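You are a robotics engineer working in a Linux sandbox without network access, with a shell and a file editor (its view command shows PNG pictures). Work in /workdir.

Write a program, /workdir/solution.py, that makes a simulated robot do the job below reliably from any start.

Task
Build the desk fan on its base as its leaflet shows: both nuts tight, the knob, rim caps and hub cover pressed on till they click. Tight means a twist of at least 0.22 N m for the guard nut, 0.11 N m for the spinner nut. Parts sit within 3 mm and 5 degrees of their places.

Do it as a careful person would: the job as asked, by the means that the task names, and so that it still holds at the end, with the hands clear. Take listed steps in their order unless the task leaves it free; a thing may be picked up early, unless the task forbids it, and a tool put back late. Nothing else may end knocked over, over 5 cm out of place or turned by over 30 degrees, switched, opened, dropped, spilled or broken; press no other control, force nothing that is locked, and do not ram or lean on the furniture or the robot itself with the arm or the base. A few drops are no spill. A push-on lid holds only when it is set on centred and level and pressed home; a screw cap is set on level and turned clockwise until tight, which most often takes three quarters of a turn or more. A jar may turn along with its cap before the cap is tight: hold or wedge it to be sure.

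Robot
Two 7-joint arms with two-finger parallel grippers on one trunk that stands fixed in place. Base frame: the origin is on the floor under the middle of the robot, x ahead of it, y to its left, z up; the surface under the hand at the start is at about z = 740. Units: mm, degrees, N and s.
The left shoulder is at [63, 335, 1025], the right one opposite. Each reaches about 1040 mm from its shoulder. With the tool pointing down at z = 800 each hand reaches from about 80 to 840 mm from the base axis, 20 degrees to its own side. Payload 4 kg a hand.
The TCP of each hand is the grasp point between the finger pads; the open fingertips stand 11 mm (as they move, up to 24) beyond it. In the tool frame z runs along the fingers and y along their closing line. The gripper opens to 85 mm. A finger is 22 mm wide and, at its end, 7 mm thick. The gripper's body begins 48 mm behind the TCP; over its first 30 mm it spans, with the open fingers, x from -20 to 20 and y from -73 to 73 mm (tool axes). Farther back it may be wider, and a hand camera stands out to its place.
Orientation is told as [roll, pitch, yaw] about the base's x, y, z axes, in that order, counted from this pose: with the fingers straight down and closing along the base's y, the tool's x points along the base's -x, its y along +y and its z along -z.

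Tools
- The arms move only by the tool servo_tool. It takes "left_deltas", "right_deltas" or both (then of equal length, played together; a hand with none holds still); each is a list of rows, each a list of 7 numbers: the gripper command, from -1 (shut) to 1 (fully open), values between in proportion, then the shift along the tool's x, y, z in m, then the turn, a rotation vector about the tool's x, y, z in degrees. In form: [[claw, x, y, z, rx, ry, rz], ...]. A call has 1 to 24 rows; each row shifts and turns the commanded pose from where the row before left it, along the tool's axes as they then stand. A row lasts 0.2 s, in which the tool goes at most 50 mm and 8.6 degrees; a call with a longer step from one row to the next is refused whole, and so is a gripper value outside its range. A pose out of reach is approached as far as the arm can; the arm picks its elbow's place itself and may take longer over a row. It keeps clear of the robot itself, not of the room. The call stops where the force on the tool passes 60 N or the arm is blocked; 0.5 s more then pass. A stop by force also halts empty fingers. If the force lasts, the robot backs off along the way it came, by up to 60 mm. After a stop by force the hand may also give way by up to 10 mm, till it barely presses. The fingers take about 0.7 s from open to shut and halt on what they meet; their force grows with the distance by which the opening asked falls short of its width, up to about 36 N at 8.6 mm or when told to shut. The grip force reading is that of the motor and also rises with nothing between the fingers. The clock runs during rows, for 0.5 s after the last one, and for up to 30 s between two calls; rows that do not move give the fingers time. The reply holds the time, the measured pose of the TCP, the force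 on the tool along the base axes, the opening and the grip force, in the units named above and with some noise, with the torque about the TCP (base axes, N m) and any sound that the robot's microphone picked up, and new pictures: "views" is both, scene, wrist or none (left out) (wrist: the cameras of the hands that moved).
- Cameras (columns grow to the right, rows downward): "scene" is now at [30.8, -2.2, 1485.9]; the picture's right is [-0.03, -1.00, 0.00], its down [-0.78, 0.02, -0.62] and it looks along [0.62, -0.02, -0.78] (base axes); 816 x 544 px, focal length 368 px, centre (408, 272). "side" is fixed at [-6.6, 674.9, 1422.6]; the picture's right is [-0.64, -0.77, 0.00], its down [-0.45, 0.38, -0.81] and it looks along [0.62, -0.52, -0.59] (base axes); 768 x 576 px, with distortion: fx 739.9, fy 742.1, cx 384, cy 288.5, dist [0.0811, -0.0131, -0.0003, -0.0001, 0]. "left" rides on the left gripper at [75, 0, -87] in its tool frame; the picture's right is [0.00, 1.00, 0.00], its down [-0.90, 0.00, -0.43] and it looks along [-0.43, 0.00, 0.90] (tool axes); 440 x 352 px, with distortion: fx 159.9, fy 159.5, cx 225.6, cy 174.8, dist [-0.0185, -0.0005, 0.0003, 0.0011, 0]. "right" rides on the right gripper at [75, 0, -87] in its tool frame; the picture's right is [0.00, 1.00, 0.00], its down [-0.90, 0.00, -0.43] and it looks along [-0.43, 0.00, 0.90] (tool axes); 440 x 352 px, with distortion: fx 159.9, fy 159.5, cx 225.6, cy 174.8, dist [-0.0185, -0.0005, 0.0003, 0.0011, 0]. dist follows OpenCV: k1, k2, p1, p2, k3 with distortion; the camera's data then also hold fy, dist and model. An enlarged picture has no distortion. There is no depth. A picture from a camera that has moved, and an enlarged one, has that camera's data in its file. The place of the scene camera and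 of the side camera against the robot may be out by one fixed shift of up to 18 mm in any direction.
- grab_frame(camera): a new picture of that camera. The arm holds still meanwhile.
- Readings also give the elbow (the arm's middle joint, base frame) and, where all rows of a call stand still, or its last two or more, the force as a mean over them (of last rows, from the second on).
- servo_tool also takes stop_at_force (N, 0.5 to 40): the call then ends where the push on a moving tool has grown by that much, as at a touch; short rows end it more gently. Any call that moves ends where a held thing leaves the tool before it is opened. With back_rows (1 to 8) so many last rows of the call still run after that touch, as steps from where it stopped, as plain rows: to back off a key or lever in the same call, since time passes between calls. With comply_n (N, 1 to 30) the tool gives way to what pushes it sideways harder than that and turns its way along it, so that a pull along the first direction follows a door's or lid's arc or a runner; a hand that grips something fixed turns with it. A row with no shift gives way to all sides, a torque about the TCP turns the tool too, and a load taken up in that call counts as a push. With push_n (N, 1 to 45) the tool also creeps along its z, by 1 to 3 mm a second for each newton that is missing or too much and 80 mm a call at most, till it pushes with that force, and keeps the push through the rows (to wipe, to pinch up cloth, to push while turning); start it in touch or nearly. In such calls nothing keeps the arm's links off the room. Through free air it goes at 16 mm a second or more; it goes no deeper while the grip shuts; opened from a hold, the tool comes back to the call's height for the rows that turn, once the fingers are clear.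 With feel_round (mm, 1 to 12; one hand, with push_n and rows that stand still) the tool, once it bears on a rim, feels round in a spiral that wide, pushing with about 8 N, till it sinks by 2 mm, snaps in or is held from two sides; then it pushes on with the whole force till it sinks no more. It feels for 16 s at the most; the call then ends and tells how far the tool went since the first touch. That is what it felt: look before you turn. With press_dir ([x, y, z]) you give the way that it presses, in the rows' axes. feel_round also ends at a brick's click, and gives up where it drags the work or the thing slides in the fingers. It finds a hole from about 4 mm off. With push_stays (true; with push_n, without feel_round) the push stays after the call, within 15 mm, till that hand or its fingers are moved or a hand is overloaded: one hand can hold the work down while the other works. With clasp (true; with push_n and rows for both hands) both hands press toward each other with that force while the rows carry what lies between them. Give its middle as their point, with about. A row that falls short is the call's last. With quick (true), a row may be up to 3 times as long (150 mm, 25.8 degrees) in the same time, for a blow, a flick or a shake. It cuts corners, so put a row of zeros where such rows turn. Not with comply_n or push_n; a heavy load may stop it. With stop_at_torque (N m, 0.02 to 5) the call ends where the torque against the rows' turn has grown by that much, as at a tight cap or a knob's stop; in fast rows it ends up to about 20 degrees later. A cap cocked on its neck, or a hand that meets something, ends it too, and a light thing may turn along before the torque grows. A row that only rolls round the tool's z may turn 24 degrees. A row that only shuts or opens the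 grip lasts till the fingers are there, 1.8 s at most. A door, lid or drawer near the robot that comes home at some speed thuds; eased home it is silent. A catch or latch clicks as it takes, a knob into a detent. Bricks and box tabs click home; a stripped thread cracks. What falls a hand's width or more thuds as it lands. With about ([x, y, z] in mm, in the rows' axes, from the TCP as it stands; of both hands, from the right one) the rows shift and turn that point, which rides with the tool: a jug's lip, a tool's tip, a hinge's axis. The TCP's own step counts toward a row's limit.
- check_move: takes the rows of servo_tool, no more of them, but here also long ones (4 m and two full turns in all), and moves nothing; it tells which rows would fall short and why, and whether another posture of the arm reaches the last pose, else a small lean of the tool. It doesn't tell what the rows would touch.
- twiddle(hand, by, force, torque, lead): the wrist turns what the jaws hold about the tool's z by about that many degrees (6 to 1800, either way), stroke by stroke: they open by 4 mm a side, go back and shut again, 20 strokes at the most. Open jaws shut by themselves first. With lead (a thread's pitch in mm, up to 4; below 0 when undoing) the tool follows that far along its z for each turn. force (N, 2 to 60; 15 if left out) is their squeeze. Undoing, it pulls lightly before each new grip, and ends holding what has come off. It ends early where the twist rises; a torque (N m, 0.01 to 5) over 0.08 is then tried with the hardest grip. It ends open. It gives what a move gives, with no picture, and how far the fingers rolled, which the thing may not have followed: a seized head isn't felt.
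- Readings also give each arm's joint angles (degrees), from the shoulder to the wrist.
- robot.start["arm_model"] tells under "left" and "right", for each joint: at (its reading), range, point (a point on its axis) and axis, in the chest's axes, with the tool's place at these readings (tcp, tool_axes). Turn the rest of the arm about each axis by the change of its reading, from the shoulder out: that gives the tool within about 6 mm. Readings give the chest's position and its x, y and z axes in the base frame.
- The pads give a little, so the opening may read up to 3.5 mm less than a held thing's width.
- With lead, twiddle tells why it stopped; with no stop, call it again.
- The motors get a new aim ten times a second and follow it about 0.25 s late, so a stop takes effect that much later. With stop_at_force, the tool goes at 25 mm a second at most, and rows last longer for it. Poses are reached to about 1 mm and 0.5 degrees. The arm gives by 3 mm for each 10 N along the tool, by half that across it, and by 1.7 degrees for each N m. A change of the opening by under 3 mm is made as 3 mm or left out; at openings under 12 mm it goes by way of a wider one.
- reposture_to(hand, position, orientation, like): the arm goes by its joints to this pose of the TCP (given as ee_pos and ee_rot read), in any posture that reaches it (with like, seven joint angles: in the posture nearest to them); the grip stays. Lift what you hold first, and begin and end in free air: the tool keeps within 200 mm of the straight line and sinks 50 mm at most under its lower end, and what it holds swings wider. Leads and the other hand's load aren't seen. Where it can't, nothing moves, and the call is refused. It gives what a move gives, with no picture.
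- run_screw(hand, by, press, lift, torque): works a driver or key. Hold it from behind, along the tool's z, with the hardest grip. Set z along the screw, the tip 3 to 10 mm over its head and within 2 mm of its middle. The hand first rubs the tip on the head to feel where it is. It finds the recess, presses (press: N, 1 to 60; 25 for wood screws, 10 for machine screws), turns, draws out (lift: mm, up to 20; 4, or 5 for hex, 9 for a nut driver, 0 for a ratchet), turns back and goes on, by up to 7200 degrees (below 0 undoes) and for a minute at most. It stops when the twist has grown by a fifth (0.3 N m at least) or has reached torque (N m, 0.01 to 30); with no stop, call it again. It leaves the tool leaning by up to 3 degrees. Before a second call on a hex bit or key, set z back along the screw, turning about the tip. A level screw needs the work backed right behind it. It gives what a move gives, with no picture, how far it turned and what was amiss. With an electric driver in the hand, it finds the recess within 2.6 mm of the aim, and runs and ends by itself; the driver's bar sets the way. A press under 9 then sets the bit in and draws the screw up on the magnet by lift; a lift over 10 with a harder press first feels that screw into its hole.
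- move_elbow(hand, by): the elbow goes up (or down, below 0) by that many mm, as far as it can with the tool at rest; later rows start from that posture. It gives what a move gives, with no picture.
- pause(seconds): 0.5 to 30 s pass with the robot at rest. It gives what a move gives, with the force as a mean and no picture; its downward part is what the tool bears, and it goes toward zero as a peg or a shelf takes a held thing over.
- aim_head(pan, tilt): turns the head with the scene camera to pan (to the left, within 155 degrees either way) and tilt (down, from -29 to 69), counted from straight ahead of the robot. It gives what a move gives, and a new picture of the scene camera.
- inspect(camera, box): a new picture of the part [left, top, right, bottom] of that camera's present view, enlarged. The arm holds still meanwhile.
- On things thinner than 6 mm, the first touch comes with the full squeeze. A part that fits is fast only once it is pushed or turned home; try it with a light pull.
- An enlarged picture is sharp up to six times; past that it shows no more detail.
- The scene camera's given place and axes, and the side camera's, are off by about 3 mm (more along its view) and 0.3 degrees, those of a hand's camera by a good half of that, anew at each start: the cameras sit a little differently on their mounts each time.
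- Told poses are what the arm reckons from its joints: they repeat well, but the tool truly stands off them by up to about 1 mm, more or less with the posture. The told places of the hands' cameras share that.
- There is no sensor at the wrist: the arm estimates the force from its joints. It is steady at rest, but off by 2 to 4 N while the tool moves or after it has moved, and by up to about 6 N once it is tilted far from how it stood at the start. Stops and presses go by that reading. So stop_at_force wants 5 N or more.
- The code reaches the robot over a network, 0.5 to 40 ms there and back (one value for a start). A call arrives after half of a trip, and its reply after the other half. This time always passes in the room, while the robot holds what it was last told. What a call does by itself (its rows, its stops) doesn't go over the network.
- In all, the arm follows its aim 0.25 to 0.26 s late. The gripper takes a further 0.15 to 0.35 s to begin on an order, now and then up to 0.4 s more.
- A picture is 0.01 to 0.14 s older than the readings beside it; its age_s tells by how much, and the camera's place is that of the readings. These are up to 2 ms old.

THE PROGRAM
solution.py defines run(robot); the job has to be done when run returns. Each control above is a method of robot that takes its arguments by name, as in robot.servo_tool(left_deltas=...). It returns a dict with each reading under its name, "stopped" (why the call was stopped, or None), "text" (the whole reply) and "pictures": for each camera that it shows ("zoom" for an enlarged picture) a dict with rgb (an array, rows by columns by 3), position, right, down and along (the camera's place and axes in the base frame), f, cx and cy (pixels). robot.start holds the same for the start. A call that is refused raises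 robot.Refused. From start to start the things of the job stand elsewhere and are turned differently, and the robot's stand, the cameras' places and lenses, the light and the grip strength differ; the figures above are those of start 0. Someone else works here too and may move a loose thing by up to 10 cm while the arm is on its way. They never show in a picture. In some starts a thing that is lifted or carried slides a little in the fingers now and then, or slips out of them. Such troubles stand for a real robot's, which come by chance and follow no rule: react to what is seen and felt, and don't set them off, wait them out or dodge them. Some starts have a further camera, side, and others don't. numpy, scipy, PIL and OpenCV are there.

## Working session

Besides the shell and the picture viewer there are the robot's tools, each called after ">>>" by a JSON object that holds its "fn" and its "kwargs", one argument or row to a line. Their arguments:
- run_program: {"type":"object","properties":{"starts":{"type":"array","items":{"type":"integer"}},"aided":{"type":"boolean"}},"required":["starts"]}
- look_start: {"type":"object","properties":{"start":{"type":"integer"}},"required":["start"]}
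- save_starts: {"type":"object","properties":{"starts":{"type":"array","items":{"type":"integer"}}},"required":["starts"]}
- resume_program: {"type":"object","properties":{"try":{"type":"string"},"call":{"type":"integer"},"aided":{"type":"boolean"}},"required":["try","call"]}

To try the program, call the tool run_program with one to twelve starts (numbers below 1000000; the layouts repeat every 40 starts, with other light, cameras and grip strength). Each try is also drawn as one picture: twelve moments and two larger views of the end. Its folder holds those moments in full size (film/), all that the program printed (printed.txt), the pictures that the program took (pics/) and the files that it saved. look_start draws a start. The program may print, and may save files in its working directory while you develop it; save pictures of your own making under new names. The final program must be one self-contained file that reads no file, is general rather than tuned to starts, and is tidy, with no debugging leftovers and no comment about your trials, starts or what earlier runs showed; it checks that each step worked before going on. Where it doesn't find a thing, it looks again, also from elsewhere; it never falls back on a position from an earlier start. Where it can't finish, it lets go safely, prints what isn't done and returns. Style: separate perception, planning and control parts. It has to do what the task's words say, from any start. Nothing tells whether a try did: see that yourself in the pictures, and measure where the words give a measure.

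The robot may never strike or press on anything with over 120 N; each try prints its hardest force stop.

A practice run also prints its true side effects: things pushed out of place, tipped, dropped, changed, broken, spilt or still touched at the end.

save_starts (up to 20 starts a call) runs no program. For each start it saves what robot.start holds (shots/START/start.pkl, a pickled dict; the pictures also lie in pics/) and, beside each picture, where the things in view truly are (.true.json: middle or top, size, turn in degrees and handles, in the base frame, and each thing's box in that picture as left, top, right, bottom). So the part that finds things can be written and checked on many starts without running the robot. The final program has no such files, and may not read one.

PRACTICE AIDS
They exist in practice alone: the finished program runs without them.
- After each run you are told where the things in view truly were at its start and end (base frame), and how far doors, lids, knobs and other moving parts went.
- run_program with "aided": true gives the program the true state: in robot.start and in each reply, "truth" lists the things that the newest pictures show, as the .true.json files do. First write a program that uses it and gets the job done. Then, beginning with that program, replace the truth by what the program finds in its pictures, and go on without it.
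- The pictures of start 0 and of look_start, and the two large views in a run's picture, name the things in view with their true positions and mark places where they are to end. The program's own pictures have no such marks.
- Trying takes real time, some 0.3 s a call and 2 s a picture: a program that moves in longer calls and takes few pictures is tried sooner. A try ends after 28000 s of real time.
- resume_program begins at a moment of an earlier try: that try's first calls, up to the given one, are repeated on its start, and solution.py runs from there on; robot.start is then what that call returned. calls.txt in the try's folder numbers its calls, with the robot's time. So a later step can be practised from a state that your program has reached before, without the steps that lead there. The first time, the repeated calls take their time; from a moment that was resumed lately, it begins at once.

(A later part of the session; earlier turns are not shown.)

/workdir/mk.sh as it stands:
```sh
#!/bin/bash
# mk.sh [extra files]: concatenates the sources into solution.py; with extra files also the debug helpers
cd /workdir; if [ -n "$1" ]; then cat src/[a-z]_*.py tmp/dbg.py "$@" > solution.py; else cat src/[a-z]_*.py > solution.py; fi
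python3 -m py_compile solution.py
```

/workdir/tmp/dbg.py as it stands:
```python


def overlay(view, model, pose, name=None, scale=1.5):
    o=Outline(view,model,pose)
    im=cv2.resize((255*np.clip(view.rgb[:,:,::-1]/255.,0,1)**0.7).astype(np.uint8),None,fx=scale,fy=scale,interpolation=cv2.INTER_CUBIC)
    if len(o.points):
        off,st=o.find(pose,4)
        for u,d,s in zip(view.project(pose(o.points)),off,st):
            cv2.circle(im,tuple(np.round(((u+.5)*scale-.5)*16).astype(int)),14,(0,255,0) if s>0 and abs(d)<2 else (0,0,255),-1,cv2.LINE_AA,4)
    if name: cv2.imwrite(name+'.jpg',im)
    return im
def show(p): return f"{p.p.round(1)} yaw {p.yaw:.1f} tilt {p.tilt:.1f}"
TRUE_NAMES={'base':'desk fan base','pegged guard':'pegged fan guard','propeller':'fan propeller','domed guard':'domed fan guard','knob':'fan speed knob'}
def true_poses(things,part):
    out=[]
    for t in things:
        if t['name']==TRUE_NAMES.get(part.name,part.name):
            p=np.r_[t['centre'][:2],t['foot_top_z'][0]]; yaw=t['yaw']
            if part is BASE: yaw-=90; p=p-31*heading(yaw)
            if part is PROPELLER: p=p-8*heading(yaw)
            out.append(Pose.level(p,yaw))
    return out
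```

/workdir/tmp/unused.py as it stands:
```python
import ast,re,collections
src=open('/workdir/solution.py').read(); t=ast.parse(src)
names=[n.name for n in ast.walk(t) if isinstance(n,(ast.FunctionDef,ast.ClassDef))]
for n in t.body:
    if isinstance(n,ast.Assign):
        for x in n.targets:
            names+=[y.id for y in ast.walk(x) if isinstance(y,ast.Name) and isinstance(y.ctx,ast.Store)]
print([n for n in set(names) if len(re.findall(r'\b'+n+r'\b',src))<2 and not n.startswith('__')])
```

>>> {"fn": "run_program", "kwargs": {
  "starts": [81,83,86,90,95,98,102,106,110,114],
  "aided": true
}}

```text
start 81: the program ran to its end; ended at 1290 s after 652 calls; force stops 0; side effects: none; picture: runs/078_start81/film.png
truly, at the start (base frame, mm): desk fan base middle [611.0, 68.0, 818.0], turned -83.0 degrees; pegged fan guard middle [619.0, 277.0, 770.0], turned -87.0 degrees; fan propeller middle [561.0, -136.0, 757.0], turned -89.0 degrees; domed fan guard middle [662.0, -283.0, 767.0], turned -89.0 degrees; guard nut middle [665.0, 420.0, 750.0], turned -87.0 degrees; spinner nut middle [596.0, 416.0, 751.0], turned -87.0 degrees; rim cap middle [482.0, 354.0, 751.0], turned -87.0 degrees; rim cap middle [485.0, 304.0, 751.0], turned -87.0 degrees; rim cap middle [488.0, 254.0, 751.0], turned -87.0 degrees; rim cap middle [490.0, 204.0, 751.0], turned -87.0 degrees; hub cover middle [533.0, -302.0, 752.0], turned 40.0 degrees; fan speed knob middle [492.0, 528.0, 748.0], turned -92.0 degrees; fan blade tray middle [617.0, -212.0, 745.0], turned -89.0 degrees; fan nuts tray middle [586.0, 315.0, 745.0], turned -87.0 degrees
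truly, at the end (base frame, mm): desk fan base middle [390.0, 18.0, 818.0], turned -83.0 degrees; pegged fan guard middle [421.0, 22.0, 866.0], turned -83.0 degrees; fan propeller middle [424.0, 15.0, 874.0], turned -58.0 degrees; domed fan guard middle [420.0, 22.0, 899.0], turned -83.0 degrees; guard nut middle [420.0, 22.0, 851.0], turned -143.0 degrees; spinner nut middle [420.0, 22.0, 895.0], turned -134.0 degrees; rim cap middle [476.0, 93.0, 890.0], turned -34.0 degrees; rim cap middle [492.0, -33.0, 890.0], turned -122.0 degrees; rim cap middle [366.0, -50.0, 890.0], turned 156.0 degrees; rim cap middle [349.0, 77.0, 890.0], turned 49.0 degrees; hub cover middle [420.0, 22.0, 919.0], turned 93.0 degrees; fan speed knob middle [316.0, 9.0, 776.0], turned 7.0 degrees; stock card middle [90.0, -567.0, 851.0], turned -176.0 degrees; fan nuts tray middle [586.0, 315.0, 745.0], turned -87.0 degrees
DROPPED knob at [316.   8. 984.]
Trouble: the left arm was stopped: the held thing left the tool (emulated).
DROPPED rim cap at [494. 202. 985.]
Trouble: the left arm was stopped: the held thing left the tool (emulated).
Trouble: the rim cap does not stand level.
Trouble: the fingers did not get the rim cap.
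DROPPED hub cover at [420.  22. 954.]
Trouble: the right arm was stopped: the held thing left the tool (emulated).

start 83: the program ran to its end; ended at 942 s after 463 calls; force stops 0; side effects: none; picture: runs/078_start83/film.png
truly, at the start (base frame, mm): desk fan base middle [720.0, -22.0, 818.0], turned 101.0 degrees; pegged fan guard middle [741.0, 185.0, 770.0], turned -90.0 degrees; fan propeller middle [640.0, -247.0, 757.0], turned -89.0 degrees; domed fan guard middle [739.0, -395.0, 767.0], turned -89.0 degrees; guard nut middle [796.0, 325.0, 750.0], turned -90.0 degrees; spinner nut middle [726.0, 325.0, 751.0], turned -90.0 degrees; rim cap middle [609.0, 270.0, 751.0], turned -90.0 degrees; rim cap middle [609.0, 220.0, 751.0], turned -90.0 degrees; rim cap middle [609.0, 170.0, 751.0], turned -90.0 degrees; rim cap middle [609.0, 120.0, 751.0], turned -90.0 degrees; hub cover middle [583.0, -416.0, 752.0], turned 76.0 degrees; fan speed knob middle [637.0, 416.0, 748.0], turned -131.0 degrees; fan blade tray middle [695.0, -324.0, 745.0], turned -89.0 degrees; fan nuts tray middle [711.0, 225.0, 745.0], turned -90.0 degrees
truly, at the end (base frame, mm): desk fan base middle [526.0, -33.0, 818.0], turned 101.0 degrees; pegged fan guard middle [496.0, -38.0, 866.0], turned -169.0 degrees; fan propeller middle [500.0, -45.0, 874.0], turned -61.0 degrees; domed fan guard middle [496.0, -39.0, 899.0], turned -79.0 degrees; guard nut middle [496.0, -39.0, 851.0], turned -124.0 degrees; spinner nut middle [496.0, -39.0, 895.0], turned -123.0 degrees; rim cap middle [570.0, -89.0, 890.0], turned -112.0 degrees; rim cap middle [445.0, -113.0, 890.0], turned 150.0 degrees; rim cap middle [421.0, 12.0, 890.0], turned -98.0 degrees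; rim cap middle [546.0, 36.0, 890.0], turned -15.0 degrees; hub cover middle [496.0, -39.0, 919.0], turned 130.0 degrees; fan speed knob middle [599.0, -19.0, 776.0], turned -174.0 degrees; stock card middle [190.0, -667.0, 851.0], turned -176.0 degrees
DROPPED knob at [599. -19. 918.]
Trouble: the left arm was stopped: the held thing left the tool (emulated).
DROPPED pegged guard at [622. 123. 985.]
Trouble: the left arm was stopped: the held thing left the tool (emulated).
DROPPED hub cover at [498. -39. 970.]
Trouble: the right arm was stopped: the held thing left the tool (emulated).

start 86: the program ran to its end; ended at 812 s after 400 calls; force stops 0; side effects: none; picture: runs/078_start86/film.png
truly, at the start (base frame, mm): desk fan base middle [691.0, 31.0, 818.0], turned 82.0 degrees; pegged fan guard middle [691.0, 235.0, 770.0], turned -90.0 degrees; fan propeller middle [612.0, -182.0, 757.0], turned -90.0 degrees; domed fan guard middle [709.0, -332.0, 767.0], turned -90.0 degrees; guard nut middle [746.0, 375.0, 750.0], turned -90.0 degrees; spinner nut middle [676.0, 375.0, 751.0], turned -90.0 degrees; rim cap middle [559.0, 320.0, 751.0], turned -90.0 degrees; rim cap middle [559.0, 270.0, 751.0], turned -90.0 degrees; rim cap middle [559.0, 220.0, 751.0], turned -90.0 degrees; rim cap middle [559.0, 170.0, 751.0], turned -90.0 degrees; hub cover middle [576.0, -366.0, 752.0], turned -118.0 degrees; fan speed knob middle [572.0, 466.0, 748.0], turned -60.0 degrees; fan nuts tray middle [661.0, 275.0, 745.0], turned -90.0 degrees; fan blade tray middle [666.0, -260.0, 745.0], turned -90.0 degrees
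truly, at the end (base frame, mm): desk fan base middle [509.0, -5.0, 818.0], turned 82.0 degrees; pegged fan guard middle [479.0, -1.0, 866.0], turned -98.0 degrees; fan propeller middle [481.0, -8.0, 874.0], turned -71.0 degrees; domed fan guard middle [479.0, -1.0, 899.0], turned -8.0 degrees; guard nut middle [479.0, -1.0, 851.0], turned -139.0 degrees; spinner nut middle [479.0, -1.0, 895.0], turned -130.0 degrees; rim cap middle [533.0, -73.0, 890.0], turned -124.0 degrees; rim cap middle [407.0, -56.0, 890.0], turned -45.0 degrees; rim cap middle [425.0, 70.0, 890.0], turned -144.0 degrees; rim cap middle [551.0, 53.0, 890.0], turned -32.0 degrees; hub cover middle [479.0, -1.0, 919.0], turned -82.0 degrees; fan speed knob middle [583.0, -16.0, 776.0], turned -107.0 degrees; stock card middle [140.0, -617.0, 851.0], turned -176.0 degrees

start 90: the program ran to its end; ended at 816 s after 403 calls; force stops 0; side effects: none; picture: runs/078_start90/film.png
truly, at the start (base frame, mm): desk fan base middle [602.0, 39.0, 818.0], turned -90.0 degrees; pegged fan guard middle [621.0, 230.0, 770.0], turned -91.0 degrees; fan propeller middle [553.0, -158.0, 757.0], turned -94.0 degrees; domed fan guard middle [639.0, -314.0, 767.0], turned -94.0 degrees; guard nut middle [678.0, 369.0, 750.0], turned -91.0 degrees; spinner nut middle [608.0, 370.0, 751.0], turned -91.0 degrees; rim cap middle [490.0, 317.0, 751.0], turned -91.0 degrees; rim cap middle [489.0, 267.0, 751.0], turned -91.0 degrees; rim cap middle [489.0, 217.0, 751.0], turned -91.0 degrees; rim cap middle [488.0, 167.0, 751.0], turned -91.0 degrees; hub cover middle [501.0, -353.0, 752.0], turned -35.0 degrees; fan speed knob middle [535.0, 484.0, 748.0], turned 25.0 degrees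; fan blade tray middle [602.0, -239.0, 745.0], turned -94.0 degrees; fan nuts tray middle [591.0, 270.0, 745.0], turned -91.0 degrees; desk fan leaflet middle [875.0, -280.0, 873.0], turned -90.0 degrees
truly, at the end (base frame, mm): desk fan base middle [365.0, -3.0, 818.0], turned -90.0 degrees; pegged fan guard middle [396.0, -3.0, 866.0], turned -90.0 degrees; fan propeller middle [397.0, -10.0, 874.0], turned -76.0 degrees; domed fan guard middle [396.0, -2.0, 899.0], turned -90.0 degrees; guard nut middle [396.0, -3.0, 851.0], turned -124.0 degrees; spinner nut middle [396.0, -3.0, 895.0], turned -131.0 degrees; rim cap middle [332.0, 61.0, 890.0], turned -119.0 degrees; rim cap middle [459.0, 61.0, 890.0], turned -34.0 degrees; rim cap middle [459.0, -66.0, 890.0], turned -116.0 degrees; rim cap middle [332.0, -66.0, 890.0], turned 166.0 degrees; hub cover middle [396.0, -2.0, 919.0], turned 20.0 degrees; fan speed knob middle [291.0, -3.0, 776.0], turned -32.0 degrees; stock card middle [90.0, -617.0, 851.0], turned -176.0 degrees; fan nuts tray middle [591.0, 270.0, 745.0], turned -91.0 degrees
DROPPED pegged guard at [396.  77. 958.]
Trouble: the left arm was stopped: the held thing left the tool (emulated).

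start 95: the program ran to its end; ended at 1063 s after 519 calls; force stops 0; side effects: none; picture: runs/078_start95/film.png
truly, at the start (base frame, mm): desk fan base middle [688.0, 20.0, 818.0], turned 95.0 degrees; pegged fan guard middle [660.0, 240.0, 770.0], turned -91.0 degrees; fan propeller middle [589.0, -214.0, 757.0], turned -86.0 degrees; domed fan guard middle [698.0, -356.0, 767.0], turned -86.0 degrees; guard nut middle [718.0, 379.0, 750.0], turned -91.0 degrees; spinner nut middle [648.0, 380.0, 751.0], turned -91.0 degrees; rim cap middle [530.0, 328.0, 751.0], turned -91.0 degrees; rim cap middle [529.0, 278.0, 751.0], turned -91.0 degrees; rim cap middle [527.0, 228.0, 751.0], turned -91.0 degrees; rim cap middle [526.0, 178.0, 751.0], turned -91.0 degrees; hub cover middle [715.0, -216.0, 752.0], turned -56.0 degrees; fan speed knob middle [518.0, 494.0, 748.0], turned 76.0 degrees; fan nuts tray middle [631.0, 281.0, 745.0], turned -91.0 degrees; fan blade tray middle [650.0, -288.0, 745.0], turned -86.0 degrees
truly, at the end (base frame, mm): desk fan base middle [538.0, -10.0, 818.0], turned 95.0 degrees; pegged fan guard middle [507.0, -12.0, 866.0], turned -84.0 degrees; fan propeller middle [509.0, -20.0, 874.0], turned -76.0 degrees; domed fan guard middle [507.0, -12.0, 899.0], turned -84.0 degrees; guard nut middle [507.0, -12.0, 851.0], turned -146.0 degrees; spinner nut middle [507.0, -12.0, 895.0], turned -133.0 degrees; rim cap middle [576.0, -69.0, 890.0], turned -135.0 degrees; rim cap middle [450.0, -82.0, 890.0], turned 151.0 degrees; rim cap middle [437.0, 45.0, 890.0], turned -117.0 degrees; rim cap middle [564.0, 57.0, 890.0], turned -24.0 degrees; hub cover middle [507.0, -12.0, 919.0], turned -23.0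 degrees; fan speed knob middle [611.0, -4.0, 776.0], turned -41.0 degrees; stock card middle [140.0, -617.0, 851.0], turned -176.0 degrees
DROPPED knob at [598.  79. 986.]
Trouble: the left arm was stopped: the held thing left the tool (emulated).
DROPPED guard nut at [717. 378. 985.]
Trouble: the left arm was stopped: the held thing left the tool (emulated).
DROPPED propeller at [ 591. -206.  985.]
Trouble: the right arm was stopped: the held thing left the tool (emulated).
Trouble: the spinner nut is stuck above its seat.

start 98: the program ran to its end; ended at 1455 s after 793 calls; force stops 0; side effects: dfan boss on the floor; picture: runs/078_start98/film.png
truly, at the start (base frame, mm): desk fan base middle [626.0, -69.0, 818.0], turned -84.0 degrees; pegged fan guard middle [691.0, 135.0, 770.0], turned -90.0 degrees; fan propeller middle [586.0, -323.0, 757.0], turned -89.0 degrees; domed fan guard middle [686.0, -471.0, 767.0], turned -89.0 degrees; guard nut middle [746.0, 275.0, 750.0], turned -90.0 degrees; spinner nut middle [676.0, 275.0, 751.0], turned -90.0 degrees; rim cap middle [559.0, 220.0, 751.0], turned -90.0 degrees; rim cap middle [559.0, 170.0, 751.0], turned -90.0 degrees; rim cap middle [559.0, 120.0, 751.0], turned -90.0 degrees; rim cap middle [559.0, 70.0, 751.0], turned -90.0 degrees; hub cover middle [527.0, -491.0, 752.0], turned 12.0 degrees; fan speed knob middle [526.0, 382.0, 748.0], turned 102.0 degrees; fan nuts tray middle [661.0, 175.0, 745.0], turned -90.0 degrees; fan blade tray middle [642.0, -399.0, 745.0], turned -89.0 degrees
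truly, at the end (base frame, mm): desk fan base middle [416.0, -88.0, 818.0], turned -84.0 degrees; pegged fan guard middle [447.0, -85.0, 866.0], turned -84.0 degrees; fan propeller middle [439.0, -85.0, 874.0], turned -177.0 degrees; domed fan guard middle [447.0, -84.0, 899.0], turned -84.0 degrees; guard nut middle [446.0, -85.0, 851.0], turned -146.0 degrees; spinner nut middle [446.0, -85.0, 895.0], turned -137.0 degrees; rim cap middle [376.0, -29.0, 890.0], turned -138.0 degrees; rim cap middle [503.0, -15.0, 890.0], turned -19.0 degrees; rim cap middle [517.0, -141.0, 890.0], turned -102.0 degrees; rim cap middle [390.0, -155.0, 890.0], turned 174.0 degrees; hub cover middle [471.0, -90.0, 8.0], turned 10.0 degrees; fan speed knob middle [342.0, -96.0, 776.0], turned 68.0 degrees; stock card middle [140.0, -717.0, 851.0], turned -176.0 degrees; fan blade tray middle [642.0, -399.0, 745.0], turned -89.0 degrees
DROPPED propeller at [447. -84. 985.]
Trouble: the right arm was stopped: the held thing left the tool (emulated).
Trouble: the fingers did not get the rim cap.
DROPPED hub cover at [ 480. -246.  984.]
Trouble: the right arm was stopped: the held thing left the tool (emulated).
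Trouble: no hub cover is in sight.
Trouble: no hub cover is in sight.
Trouble: no hub cover is in sight.
Trouble: no hub cover is in sight.
Trouble: no hub cover is in sight.
Trouble: no hub cover is in sight.
Trouble: no hub cover is in sight.
Not done: hub cover.

start 102: the program ran to its end; ended at 1345 s after 688 calls; force stops 0; side effects: none; picture: runs/078_start102/film.png
truly, at the start (base frame, mm): desk fan base middle [613.0, -87.0, 818.0], turned -98.0 degrees; pegged fan guard middle [641.0, 135.0, 770.0], turned -90.0 degrees; fan propeller middle [544.0, -286.0, 757.0], turned -93.0 degrees; domed fan guard middle [634.0, -440.0, 767.0], turned -93.0 degrees; guard nut middle [696.0, 275.0, 750.0], turned -90.0 degrees; spinner nut middle [626.0, 275.0, 751.0], turned -90.0 degrees; rim cap middle [509.0, 220.0, 751.0], turned -90.0 degrees; rim cap middle [509.0, 170.0, 751.0], turned -90.0 degrees; rim cap middle [509.0, 120.0, 751.0], turned -90.0 degrees; rim cap middle [509.0, 70.0, 751.0], turned -90.0 degrees; hub cover middle [706.0, -289.0, 752.0], turned -18.0 degrees; fan speed knob middle [390.0, 293.0, 748.0], turned 156.0 degrees; fan nuts tray middle [611.0, 175.0, 745.0], turned -90.0 degrees; fan blade tray middle [595.0, -366.0, 745.0], turned -93.0 degrees
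truly, at the end (base frame, mm): desk fan base middle [391.0, -96.0, 818.0], turned -98.0 degrees; pegged fan guard middle [422.0, -100.0, 866.0], turned -97.0 degrees; fan propeller middle [428.0, -96.0, 874.0], turned 38.0 degrees; domed fan guard middle [422.0, -101.0, 899.0], turned 173.0 degrees; guard nut middle [422.0, -100.0, 851.0], turned -132.0 degrees; spinner nut middle [422.0, -100.0, 895.0], turned -134.0 degrees; rim cap middle [367.0, -29.0, 890.0], turned -133.0 degrees; rim cap middle [477.0, -171.0, 890.0], turned -108.0 degrees; rim cap middle [493.0, -45.0, 890.0], turned -157.0 degrees; rim cap middle [351.0, -155.0, 890.0], turned 155.0 degrees; hub cover middle [422.0, -101.0, 919.0], turned -126.0 degrees; fan speed knob middle [318.0, -86.0, 776.0], turned 114.0 degrees; fan blade tray middle [595.0, -371.0, 745.0], turned -94.0 degrees
DROPPED pegged guard at [432. -23. 948.]
Trouble: the left arm was stopped: the held thing left the tool (emulated).
DROPPED propeller at [ 420. -101.  984.]
Trouble: the right arm was stopped: the held thing left the tool (emulated).
Trouble: the propeller is not where it was.
DROPPED domed guard at [ 421. -101.  984.]
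Trouble: the right arm was stopped: the held thing left the tool (emulated).
turned over
DROPPED rim cap at [ 478. -174.  984.]
Trouble: the left arm was stopped: the held thing left the tool (emulated).
Trouble: the fingers met something on their way to the rim cap.
Trouble: the fingers met something on their way to the rim cap.

start 106: the program ran to its end; ended at 811 s after 401 calls; force stops 0; side effects: none; picture: runs/078_start106/film.png
truly, at the start (base frame, mm): desk fan base middle [625.0, 24.0, 818.0], turned -94.0 degrees; pegged fan guard middle [682.0, 223.0, 770.0], turned -89.0 degrees; fan propeller middle [603.0, -187.0, 757.0], turned -92.0 degrees; domed fan guard middle [696.0, -339.0, 767.0], turned -92.0 degrees; guard nut middle [735.0, 364.0, 750.0], turned -89.0 degrees; spinner nut middle [665.0, 363.0, 751.0], turned -89.0 degrees; rim cap middle [549.0, 306.0, 751.0], turned -89.0 degrees; rim cap middle [550.0, 256.0, 751.0], turned -89.0 degrees; rim cap middle [551.0, 206.0, 751.0], turned -89.0 degrees; rim cap middle [552.0, 156.0, 751.0], turned -89.0 degrees; hub cover middle [561.0, -390.0, 752.0], turned -27.0 degrees; fan speed knob middle [552.0, 472.0, 748.0], turned 19.0 degrees; fan nuts tray middle [652.0, 263.0, 745.0], turned -89.0 degrees; fan blade tray middle [655.0, -266.0, 745.0], turned -92.0 degrees
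truly, at the end (base frame, mm): desk fan base middle [438.0, -16.0, 818.0], turned -94.0 degrees; pegged fan guard middle [469.0, -18.0, 866.0], turned -93.0 degrees; fan propeller middle [471.0, -25.0, 874.0], turned -69.0 degrees; domed fan guard middle [469.0, -18.0, 899.0], turned -93.0 degrees; guard nut middle [469.0, -18.0, 851.0], turned -125.0 degrees; spinner nut middle [469.0, -18.0, 895.0], turned -120.0 degrees; rim cap middle [409.0, 49.0, 890.0], turned -141.0 degrees; rim cap middle [536.0, 42.0, 890.0], turned -43.0 degrees; rim cap middle [529.0, -85.0, 890.0], turned -127.0 degrees; rim cap middle [402.0, -78.0, 890.0], turned 152.0 degrees; hub cover middle [469.0, -18.0, 919.0], turned 22.0 degrees; fan speed knob middle [364.0, -10.0, 776.0], turned -42.0 degrees; stock card middle [140.0, -617.0, 851.0], turned -176.0 degrees
DROPPED pegged guard at [474.  61. 949.]
Trouble: the left arm was stopped: the held thing left the tool (emulated).

start 110: the program ran to its end; ended at 1020 s after 505 calls; force stops 0; side effects: none; picture: runs/078_start110/film.png
truly, at the start (base frame, mm): desk fan base middle [660.0, 8.0, 818.0], turned -82.0 degrees; pegged fan guard middle [674.0, 223.0, 770.0], turned -95.0 degrees; fan propeller middle [493.0, -267.0, 756.0], turned -102.0 degrees; domed fan guard middle [701.0, -349.0, 767.0], turned -89.0 degrees; guard nut middle [741.0, 357.0, 750.0], turned -95.0 degrees; spinner nut middle [671.0, 364.0, 751.0], turned -95.0 degrees; rim cap middle [550.0, 319.0, 751.0], turned -95.0 degrees; rim cap middle [545.0, 269.0, 751.0], turned -95.0 degrees; rim cap middle [541.0, 219.0, 751.0], turned -95.0 degrees; rim cap middle [536.0, 170.0, 751.0], turned -95.0 degrees; hub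 cover middle [728.0, -212.0, 752.0], turned -1.0 degrees; fan speed knob middle [576.0, 382.0, 752.0], turned 30.0 degrees; fan nuts tray middle [647.0, 265.0, 745.0], turned -95.0 degrees; fan blade tray middle [657.0, -277.0, 745.0], turned -89.0 degrees
truly, at the end (base frame, mm): desk fan base middle [482.0, -34.0, 818.0], turned -82.0 degrees; pegged fan guard middle [513.0, -29.0, 866.0], turned -82.0 degrees; fan propeller middle [515.0, -36.0, 874.0], turned -66.0 degrees; domed fan guard middle [513.0, -29.0, 899.0], turned -82.0 degrees; guard nut middle [512.0, -29.0, 851.0], turned -8.0 degrees; spinner nut middle [512.0, -29.0, 895.0], turned -132.0 degrees; rim cap middle [440.0, 24.0, 890.0], turned -137.0 degrees; rim cap middle [566.0, 43.0, 890.0], turned -30.0 degrees; rim cap middle [585.0, -83.0, 890.0], turned -116.0 degrees; rim cap middle [459.0, -102.0, 890.0], turned 145.0 degrees; hub cover middle [513.0, -29.0, 919.0], turned 117.0 degrees; fan speed knob middle [408.0, -44.0, 776.0], turned -14.0 degrees; stock card middle [140.0, -617.0, 851.0], turned -176.0 degrees
DROPPED guard nut at [723. 356. 985.]
Trouble: the left arm was stopped: the held thing left the tool (emulated).
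turned over
DROPPED propeller at [ 493. -258.  918.]
Trouble: the right arm was stopped: the held thing left the tool (emulated).
Trouble: the fingers did not get the domed guard.

start 114: the program ran to its end; ended at 1120 s after 568 calls; force stops 0; side effects: none; picture: runs/078_start114/film.png
truly, at the start (base frame, mm): desk fan base middle [578.0, 26.0, 818.0], turned -84.0 degrees; pegged fan guard middle [691.0, 235.0, 770.0], turned -90.0 degrees; fan propeller middle [582.0, -199.0, 757.0], turned -82.0 degrees; domed fan guard middle [699.0, -334.0, 767.0], turned -82.0 degrees; guard nut middle [746.0, 375.0, 750.0], turned -90.0 degrees; spinner nut middle [676.0, 375.0, 751.0], turned -90.0 degrees; rim cap middle [559.0, 320.0, 751.0], turned -90.0 degrees; rim cap middle [559.0, 270.0, 751.0], turned -90.0 degrees; rim cap middle [559.0, 220.0, 751.0], turned -90.0 degrees; rim cap middle [559.0, 170.0, 751.0], turned -90.0 degrees; hub cover middle [555.0, -352.0, 752.0], turned 27.0 degrees; fan speed knob middle [451.0, 386.0, 748.0], turned -169.0 degrees; fan blade tray middle [647.0, -268.0, 745.0], turned -82.0 degrees; fan nuts tray middle [661.0, 275.0, 745.0], turned -90.0 degrees
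truly, at the end (base frame, mm): desk fan base middle [470.0, -21.0, 818.0], turned -84.0 degrees; pegged fan guard middle [501.0, -17.0, 866.0], turned -83.0 degrees; fan propeller middle [509.0, -17.0, 874.0], turned 4.0 degrees; domed fan guard middle [501.0, -18.0, 899.0], turned -173.0 degrees; guard nut middle [501.0, -18.0, 851.0], turned -126.0 degrees; spinner nut middle [501.0, -18.0, 895.0], turned -128.0 degrees; rim cap middle [430.0, 38.0, 890.0], turned -122.0 degrees; rim cap middle [556.0, 53.0, 890.0], turned -31.0 degrees; rim cap middle [572.0, -73.0, 890.0], turned -121.0 degrees; rim cap middle [446.0, -88.0, 890.0], turned 166.0 degrees; hub cover middle [501.0, -18.0, 919.0], turned 52.0 degrees; fan speed knob middle [397.0, -29.0, 776.0], turned 156.0 degrees; stock card middle [140.0, -617.0, 851.0], turned -176.0 degrees
Trouble: the fingers did not get the knob.
DROPPED pegged guard at [496.  58. 948.]
Trouble: the left arm was stopped: the held thing left the tool (emulated).
DROPPED propeller at [500. -19. 985.]
Trouble: the right arm was stopped: the held thing left the tool (emulated).
Trouble: the propeller is not where it was.
DROPPED domed guard at [ 465. -146.  985.]
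Trouble: the right arm was stopped: the held thing left the tool (emulated).
turned over
```

```bash
cd /workdir && ./mk.sh && cmp solution.py bak/solution_077.py && echo "clean build = bak/solution_077.py"; grep -c DROPPED runs/078_start*/printed.txt | tr '\n' ' '; echo; awk '/take .* spinner nut/{f=1} f{print} /Fitted the spinner/{if(f) exit}' runs/078_start95/trace.txt | grep -v "locate_base\|move repeated\|right_elbow" | cut -c1-185
```

```text
clean build = bak/solution_077.py
runs/078_start102/printed.txt:4 runs/078_start106/printed.txt:1 runs/078_start110/printed.txt:2 runs/078_start114/printed.txt:3 runs/078_start81/printed.txt:3 runs/078_start83/printed.txt:3 runs/078_start86/printed.txt:0 runs/078_start90/printed.txt:1 runs/078_start95/printed.txt:3 runs/078_start98/printed.txt:2 
[ 519.6 #253] take left spinner nut 
[ 523.4 #256]    o061_locate_loose_spinner_nut [647.8 378.9 744. ] yaw 1.3 tilt 0.0 s 0.87 moved [ 3.8 -1.1 -0. ] err [-0.2 -1.1 -0. ] cpu 0.2
[ 527.0 #258]    o062_locate_loose_spinner_nut [648.2 379.2 744. ] yaw 1.3 tilt 0.0 s 0.84 moved [0.3 0.3 0. ] err [ 0.2 -0.8  0. ] cpu 0.2
[ 533.1 #260]    lowered left touch False at [ 0.6 -1.   0.4] F [-0.3 -0.5  0.6] foot 
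[ 534.5 #261]    gripped [648.7 378.9 771.1] [  -0.1   -0.2 -178.6] w 25.9 wrist -12 grasp [-0.4 -0.  27.1]
[ 536.4 #262] put_on left spinner nut
[ 544.1 #267]    o064_locate_held_spinner_nut [507.  -13.3 919. ] yaw 141.4 tilt 0.1 s 0.97 moved [ 0.2  0.3 -0. ] err [-0.  -1.3 -0. ] cpu 0.0
[ 544.1 #267]       free [-0.3  0.2 -0.2] tilt 2.1 s 0.97
[ 547.3 #270]    lowered left touch False at [-0.2 -0.2  3.2] F [-2.6 -0.4  6.5] foot [506.8 -12.7 153.2]
[ 550.4 #272] steady right
[ 561.2 #278] bear_on right  
[ 574.9 #282]    servo_tool right touch  | p [622.2 -55.5 792.4] F [-0.3 -0.9  1.2] w 0.0
[ 574.9 #282]    lowered right touch True at [0.1 0.  9.2] F [-0.3 -0.9  1.2] foot 
[ 582.1 #288]    o069_locate_seated_spinner_nut [506.6 -12.6 892.9] yaw 5.1 tilt 0.0 s 0.96 moved [-0.1  0.2  5.9] err [-0.4 -0.6 -0.1] cpu 0.1
[ 582.1 #288] screw left spinner nut 
[ 589.2 #291]    lowered left touch False at [-0.1  0.  -0.3] F [-0.7 -1.2  0.6] foot 
[ 598.0 #292]    stroke [506.6 -13.  917.9] wrist 85 F [-1.   0.  -0.7] helperF [-4.5 -3.7 15.2]
[ 606.5 #293]    stroke [506.1 -12.7 918.2] wrist 85 F [-0.5 -0.8  0.9] helperF [-4.5 -3.6 15.4]
[ 615.3 #294]    stroke [506.3 -13.5 916.3] wrist 85 F [-1.  -0.8  0.5] helperF [-4.5 -3.7 15.6]
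[ 623.6 #295]    stroke [506.1 -13.5 915.5] wrist 85 F [-0.2 -0.8  1. ] helperF [-4.4 -3.5 15.4]
[ 632.3 #296]    stroke [505.9 -12.5 915.5] wrist 83 F [-1.  -0.9 -0.5] helperF [-4.3 -3.6 15.4]
[ 640.7 #297]    stroke [506.  -12.7 914.4] wrist 86 F [0.2 0.2 0.4] helperF [-4.6 -3.8 15.7]
[ 649.3 #298]    stroke [506.9 -12.6 914.3] wrist 86 F [-0.8 -0.8  0.3] helperF [-4.3 -3.5 15.4]
[ 657.8 #299]    stroke [506.7 -13.2 913.7] wrist 86 F [ 0.  -0.1  1.1] helperF [-4.3 -3.5 15.2]
[ 676.3 #300]    twiddle left the twist at the wrist rose to the torque asked for  | p [506.3 -12.5 913.4] F [-0.6 -0.2  0.5] w 38.4 222.0 3
[ 688.6 #301]    twiddle left the twist at the wrist rose to the torque asked for  | p [506.4 -12.8 914.1] F [ 0.9 -1.4  0.1] w 38.7 2.0 2
[ 692.6 #307]    o072_locate_seated_spinner_nut [505.8 -16.8 894.2] yaw 5.1 tilt 0.0 s 0.69 moved [-0.9 -0.2  7.2] err [-1.2 -4.8  7.2] cpu 0.1
[ 702.6 #311] >>> Trouble: the spinner nut is stuck above its seat.
[ 702.6 #311]    STATE 311
[ 702.6 #311] free_hands
[ 717.9 #318] survey
[ 719.0 #321]    loose [('domed guard', [702.0, -360.0]), ('hub cover', [716.0, -218.0]), ('rim cap', [522.0, 176.0]), ('rim cap', [526.0, 326.0]), ('rim cap', [524.0, 276.0]), ('rim ca
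[ 719.0 #321]    true  [('spinner n', [507.0, -12.0, 895.0], 0)]
[ 723.2 #323]    o075_locate_turned_base [509.5 -11.  740.2] yaw 5.3 tilt 0.0 s 1.03 moved [ 0. -0.  0.] err [2.4 0.7 0.2] yaw 0.3 cpu 4.0
[ 728.7 #327]    o078_locate_seated_spinner_nut [510.  -11.1 887.2] yaw 5.3 tilt 0.0 s 0.96 moved [ 0.2 -0.1  0.2] err [3.  0.9 0.2] cpu 0.1
[ 728.7 #327] steady left
[ 737.3 #331] bear_on left  
[ 751.3 #334]    servo_tool left touch  | p [609.   50.7 792.4] F [-0.5 -0.8  2.5] w 0.0
[ 751.3 #334]    lowered left touch True at [ 0.3 -0.1  9.2] F [-0.5 -0.8  2.5] foot 
[ 757.4 #340]    o082_locate_seated_spinner_nut [509.1 -13.4 887.4] yaw 5.2 tilt 0.0 s 0.93 moved [0.2 0.1 0.4] err [ 2.1 -1.4  0.4] cpu 0.1
[ 757.4 #340] screw right spinner nut 
[ 768.7 #344]    lowered right touch False at [-0.6  0.  -0. ] F [-0.3  0.9  0.6] foot 
[ 781.3 #345]    twiddle right the twist at the wrist rose to the torque asked for  | p [509.4 -12.6 914.2] F [-1.1 -0.4  0.9] w 38.4 2.0 2
[ 793.1 #346]    twiddle right the twist at the wrist rose to the torque asked for  | p [509.1 -12.7 914.8] F [-0.1  0.1 -0.5] w 38.4 2.0 2
[ 796.6 #352]    o085_locate_seated_spinner_nut [505.   -8.6 888.6] yaw 5.2 tilt 0.0 s 0.97 moved [0.1 0.2 1.6] err [-2.   3.4  1.6] cpu 0.1
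[ 803.4 #354] >>> Fitted the spinner nut.
```

```bash
cd /workdir && awk '/screw .* guard nut/{f=1} f{print} /Fitted the guard nut/{if(f) exit}' runs/078_start110/trace.txt | grep -v "locate_base\|move repeated\|right_elbow" | cut -c1-200; echo; grep -A7 "DROPPED hub cover" runs/078_start98/trace.txt | cut -c1-170 | head -12; cat tmp/nuts.py | head -20
```

```text
[ 329.6 #184] screw right guard nut 
[ 339.9 #187]    lowered right touch False at [-0.2 -0.2  0.1] F [ 0.6 -1.4  1.5] foot 
[ 348.6 #188]    stroke [512.3 -29.9 873.5] wrist 86 F [ 1.2 -0.5  1.7] helperF [-1.   3.5 13.4]
[ 357.4 #189]    stroke [512.3 -30.  872.3] wrist 83 F [-0.4 -0.5  0.2] helperF [-1.1  3.2 13.4]
[ 365.8 #190]    stroke [512.3 -30.3 871.6] wrist 83 F [0.4 0.1 1.6] helperF [-1.2  3.3 13.5]
[ 374.2 #191]    stroke [512.  -29.6 870.6] wrist 83 F [ 1.7 -0.4 -1.4] helperF [-1.   3.5 13.8]
[ 382.6 #192]    stroke [512.7 -30.4 869.9] wrist 83 F [1.1 0.5 0.3] helperF [-0.7  2.9 13.8]
[ 391.0 #193]    stroke [511.9 -30.1 869.2] wrist 83 F [0.4 0.6 1. ] helperF [-1.2  3.6 13.7]
[ 399.6 #194]    stroke [512.8 -30.  868.8] wrist 83 F [ 0.7 -0.2  0.5] helperF [-0.8  3.6 13.8]
[ 408.1 #195]    stroke [512.5 -29.8 867.9] wrist 82 F [ 2.  -0.9  1.2] helperF [-0.9  3.5 13.6]
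[ 427.3 #196]    twiddle right the twist at the wrist rose to the torque asked for  | p [511.1 -30.  867.3] F [1.  0.4 1.2] w 66.5 222.0 3
[ 440.3 #197]    twiddle right the twist at the wrist rose to the torque asked for  | p [510.7 -29.7 867.7] F [0.2 0.3 0.6] w 66.5 1.0 2
[ 444.1 #203]    o043_locate_seated_guard_nut [512.3 -29.1 844.1] yaw -171.8 tilt 0.0 s 0.96 moved [-0.7  0.3 -0.1] err [ 0.3 -0.1  0.1] cpu 0.1
[ 449.0 #205] >>> Fitted the guard nut.

[ 892.5 #452] >>> DROPPED hub cover at [ 480. -246.  984.]
[ 892.5 #452]    MOVE FAILED right [447.7 -84.6 985. ] [  32.2 -161.8   -0.7] [19. 19. 11. 95. -4. 66. 13.] w 0.0
[ 892.5 #452] >>> Trouble: the right arm was stopped: the held thing left the tool (emulated).
[ 892.5 #452]    STATE 452
[ 892.5 #452] free_hands
[ 896.9 #456]    right_elbow right [ 399.8 -479.7 1089.2] [-1.  8. 27. 90. -4. 82.  5.]
[ 896.9 #456] survey
[ 897.9 #459]    o101_locate_base [444.2 -85.6 740. ] yaw -174.4 tilt 0.0 s 0.80 moved [-3.3 -0.5  0. ] err [-2.7 -0.9 -0. ] yaw -0.4 cpu 0.4
import pickle,glob,sys,os
def wrap(a): return (a+180)%360-180
for d in sorted(sum((glob.glob(f'/workdir/runs/{p}_start*') for p in sys.argv[1:]),[])):
    out=os.path.basename(d).ljust(14)
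    for nm,tn in (('guard_nut','guard nut'),('spinner_nut','spinner nut')):
        fs=sorted(glob.glob(f'{d}/o*_locate_seated_{nm}.pkl')); seq=[]
        for f in fs:
            t=pickle.load(open(f,'rb'))['truth'] or []
            n=[u for u in t if u['name']==tn]; b=[u for u in t if u['name'] in('desk fan base',)]
            if n and b: seq.append((n[0]['yaw']-b[0]['yaw'],n[0]['foot_top_z'][0],b[0]['yaw']))
        if len(seq)>1: out+=f" | {nm} {wrap(seq[-1][0]-seq[-2][0]):5.0f} z {seq[-2][1]:.0f}->{seq[-1][1]:.0f} base {wrap(seq[-1][2]-seq[-2][2]):3.0f} n{len(seq)}"
    print(out)
```

```bash
cd /workdir && cmp solution.py bak/solution_077.py && echo "solution.py is the clean build" && awk 'length>100{print "long line " FNR}' solution.py; python3 tmp/unused.py; grep -c -i "truth\|pickle\|emulat\|open(" solution.py
```

```text
solution.py is the clean build
['run']
0
```

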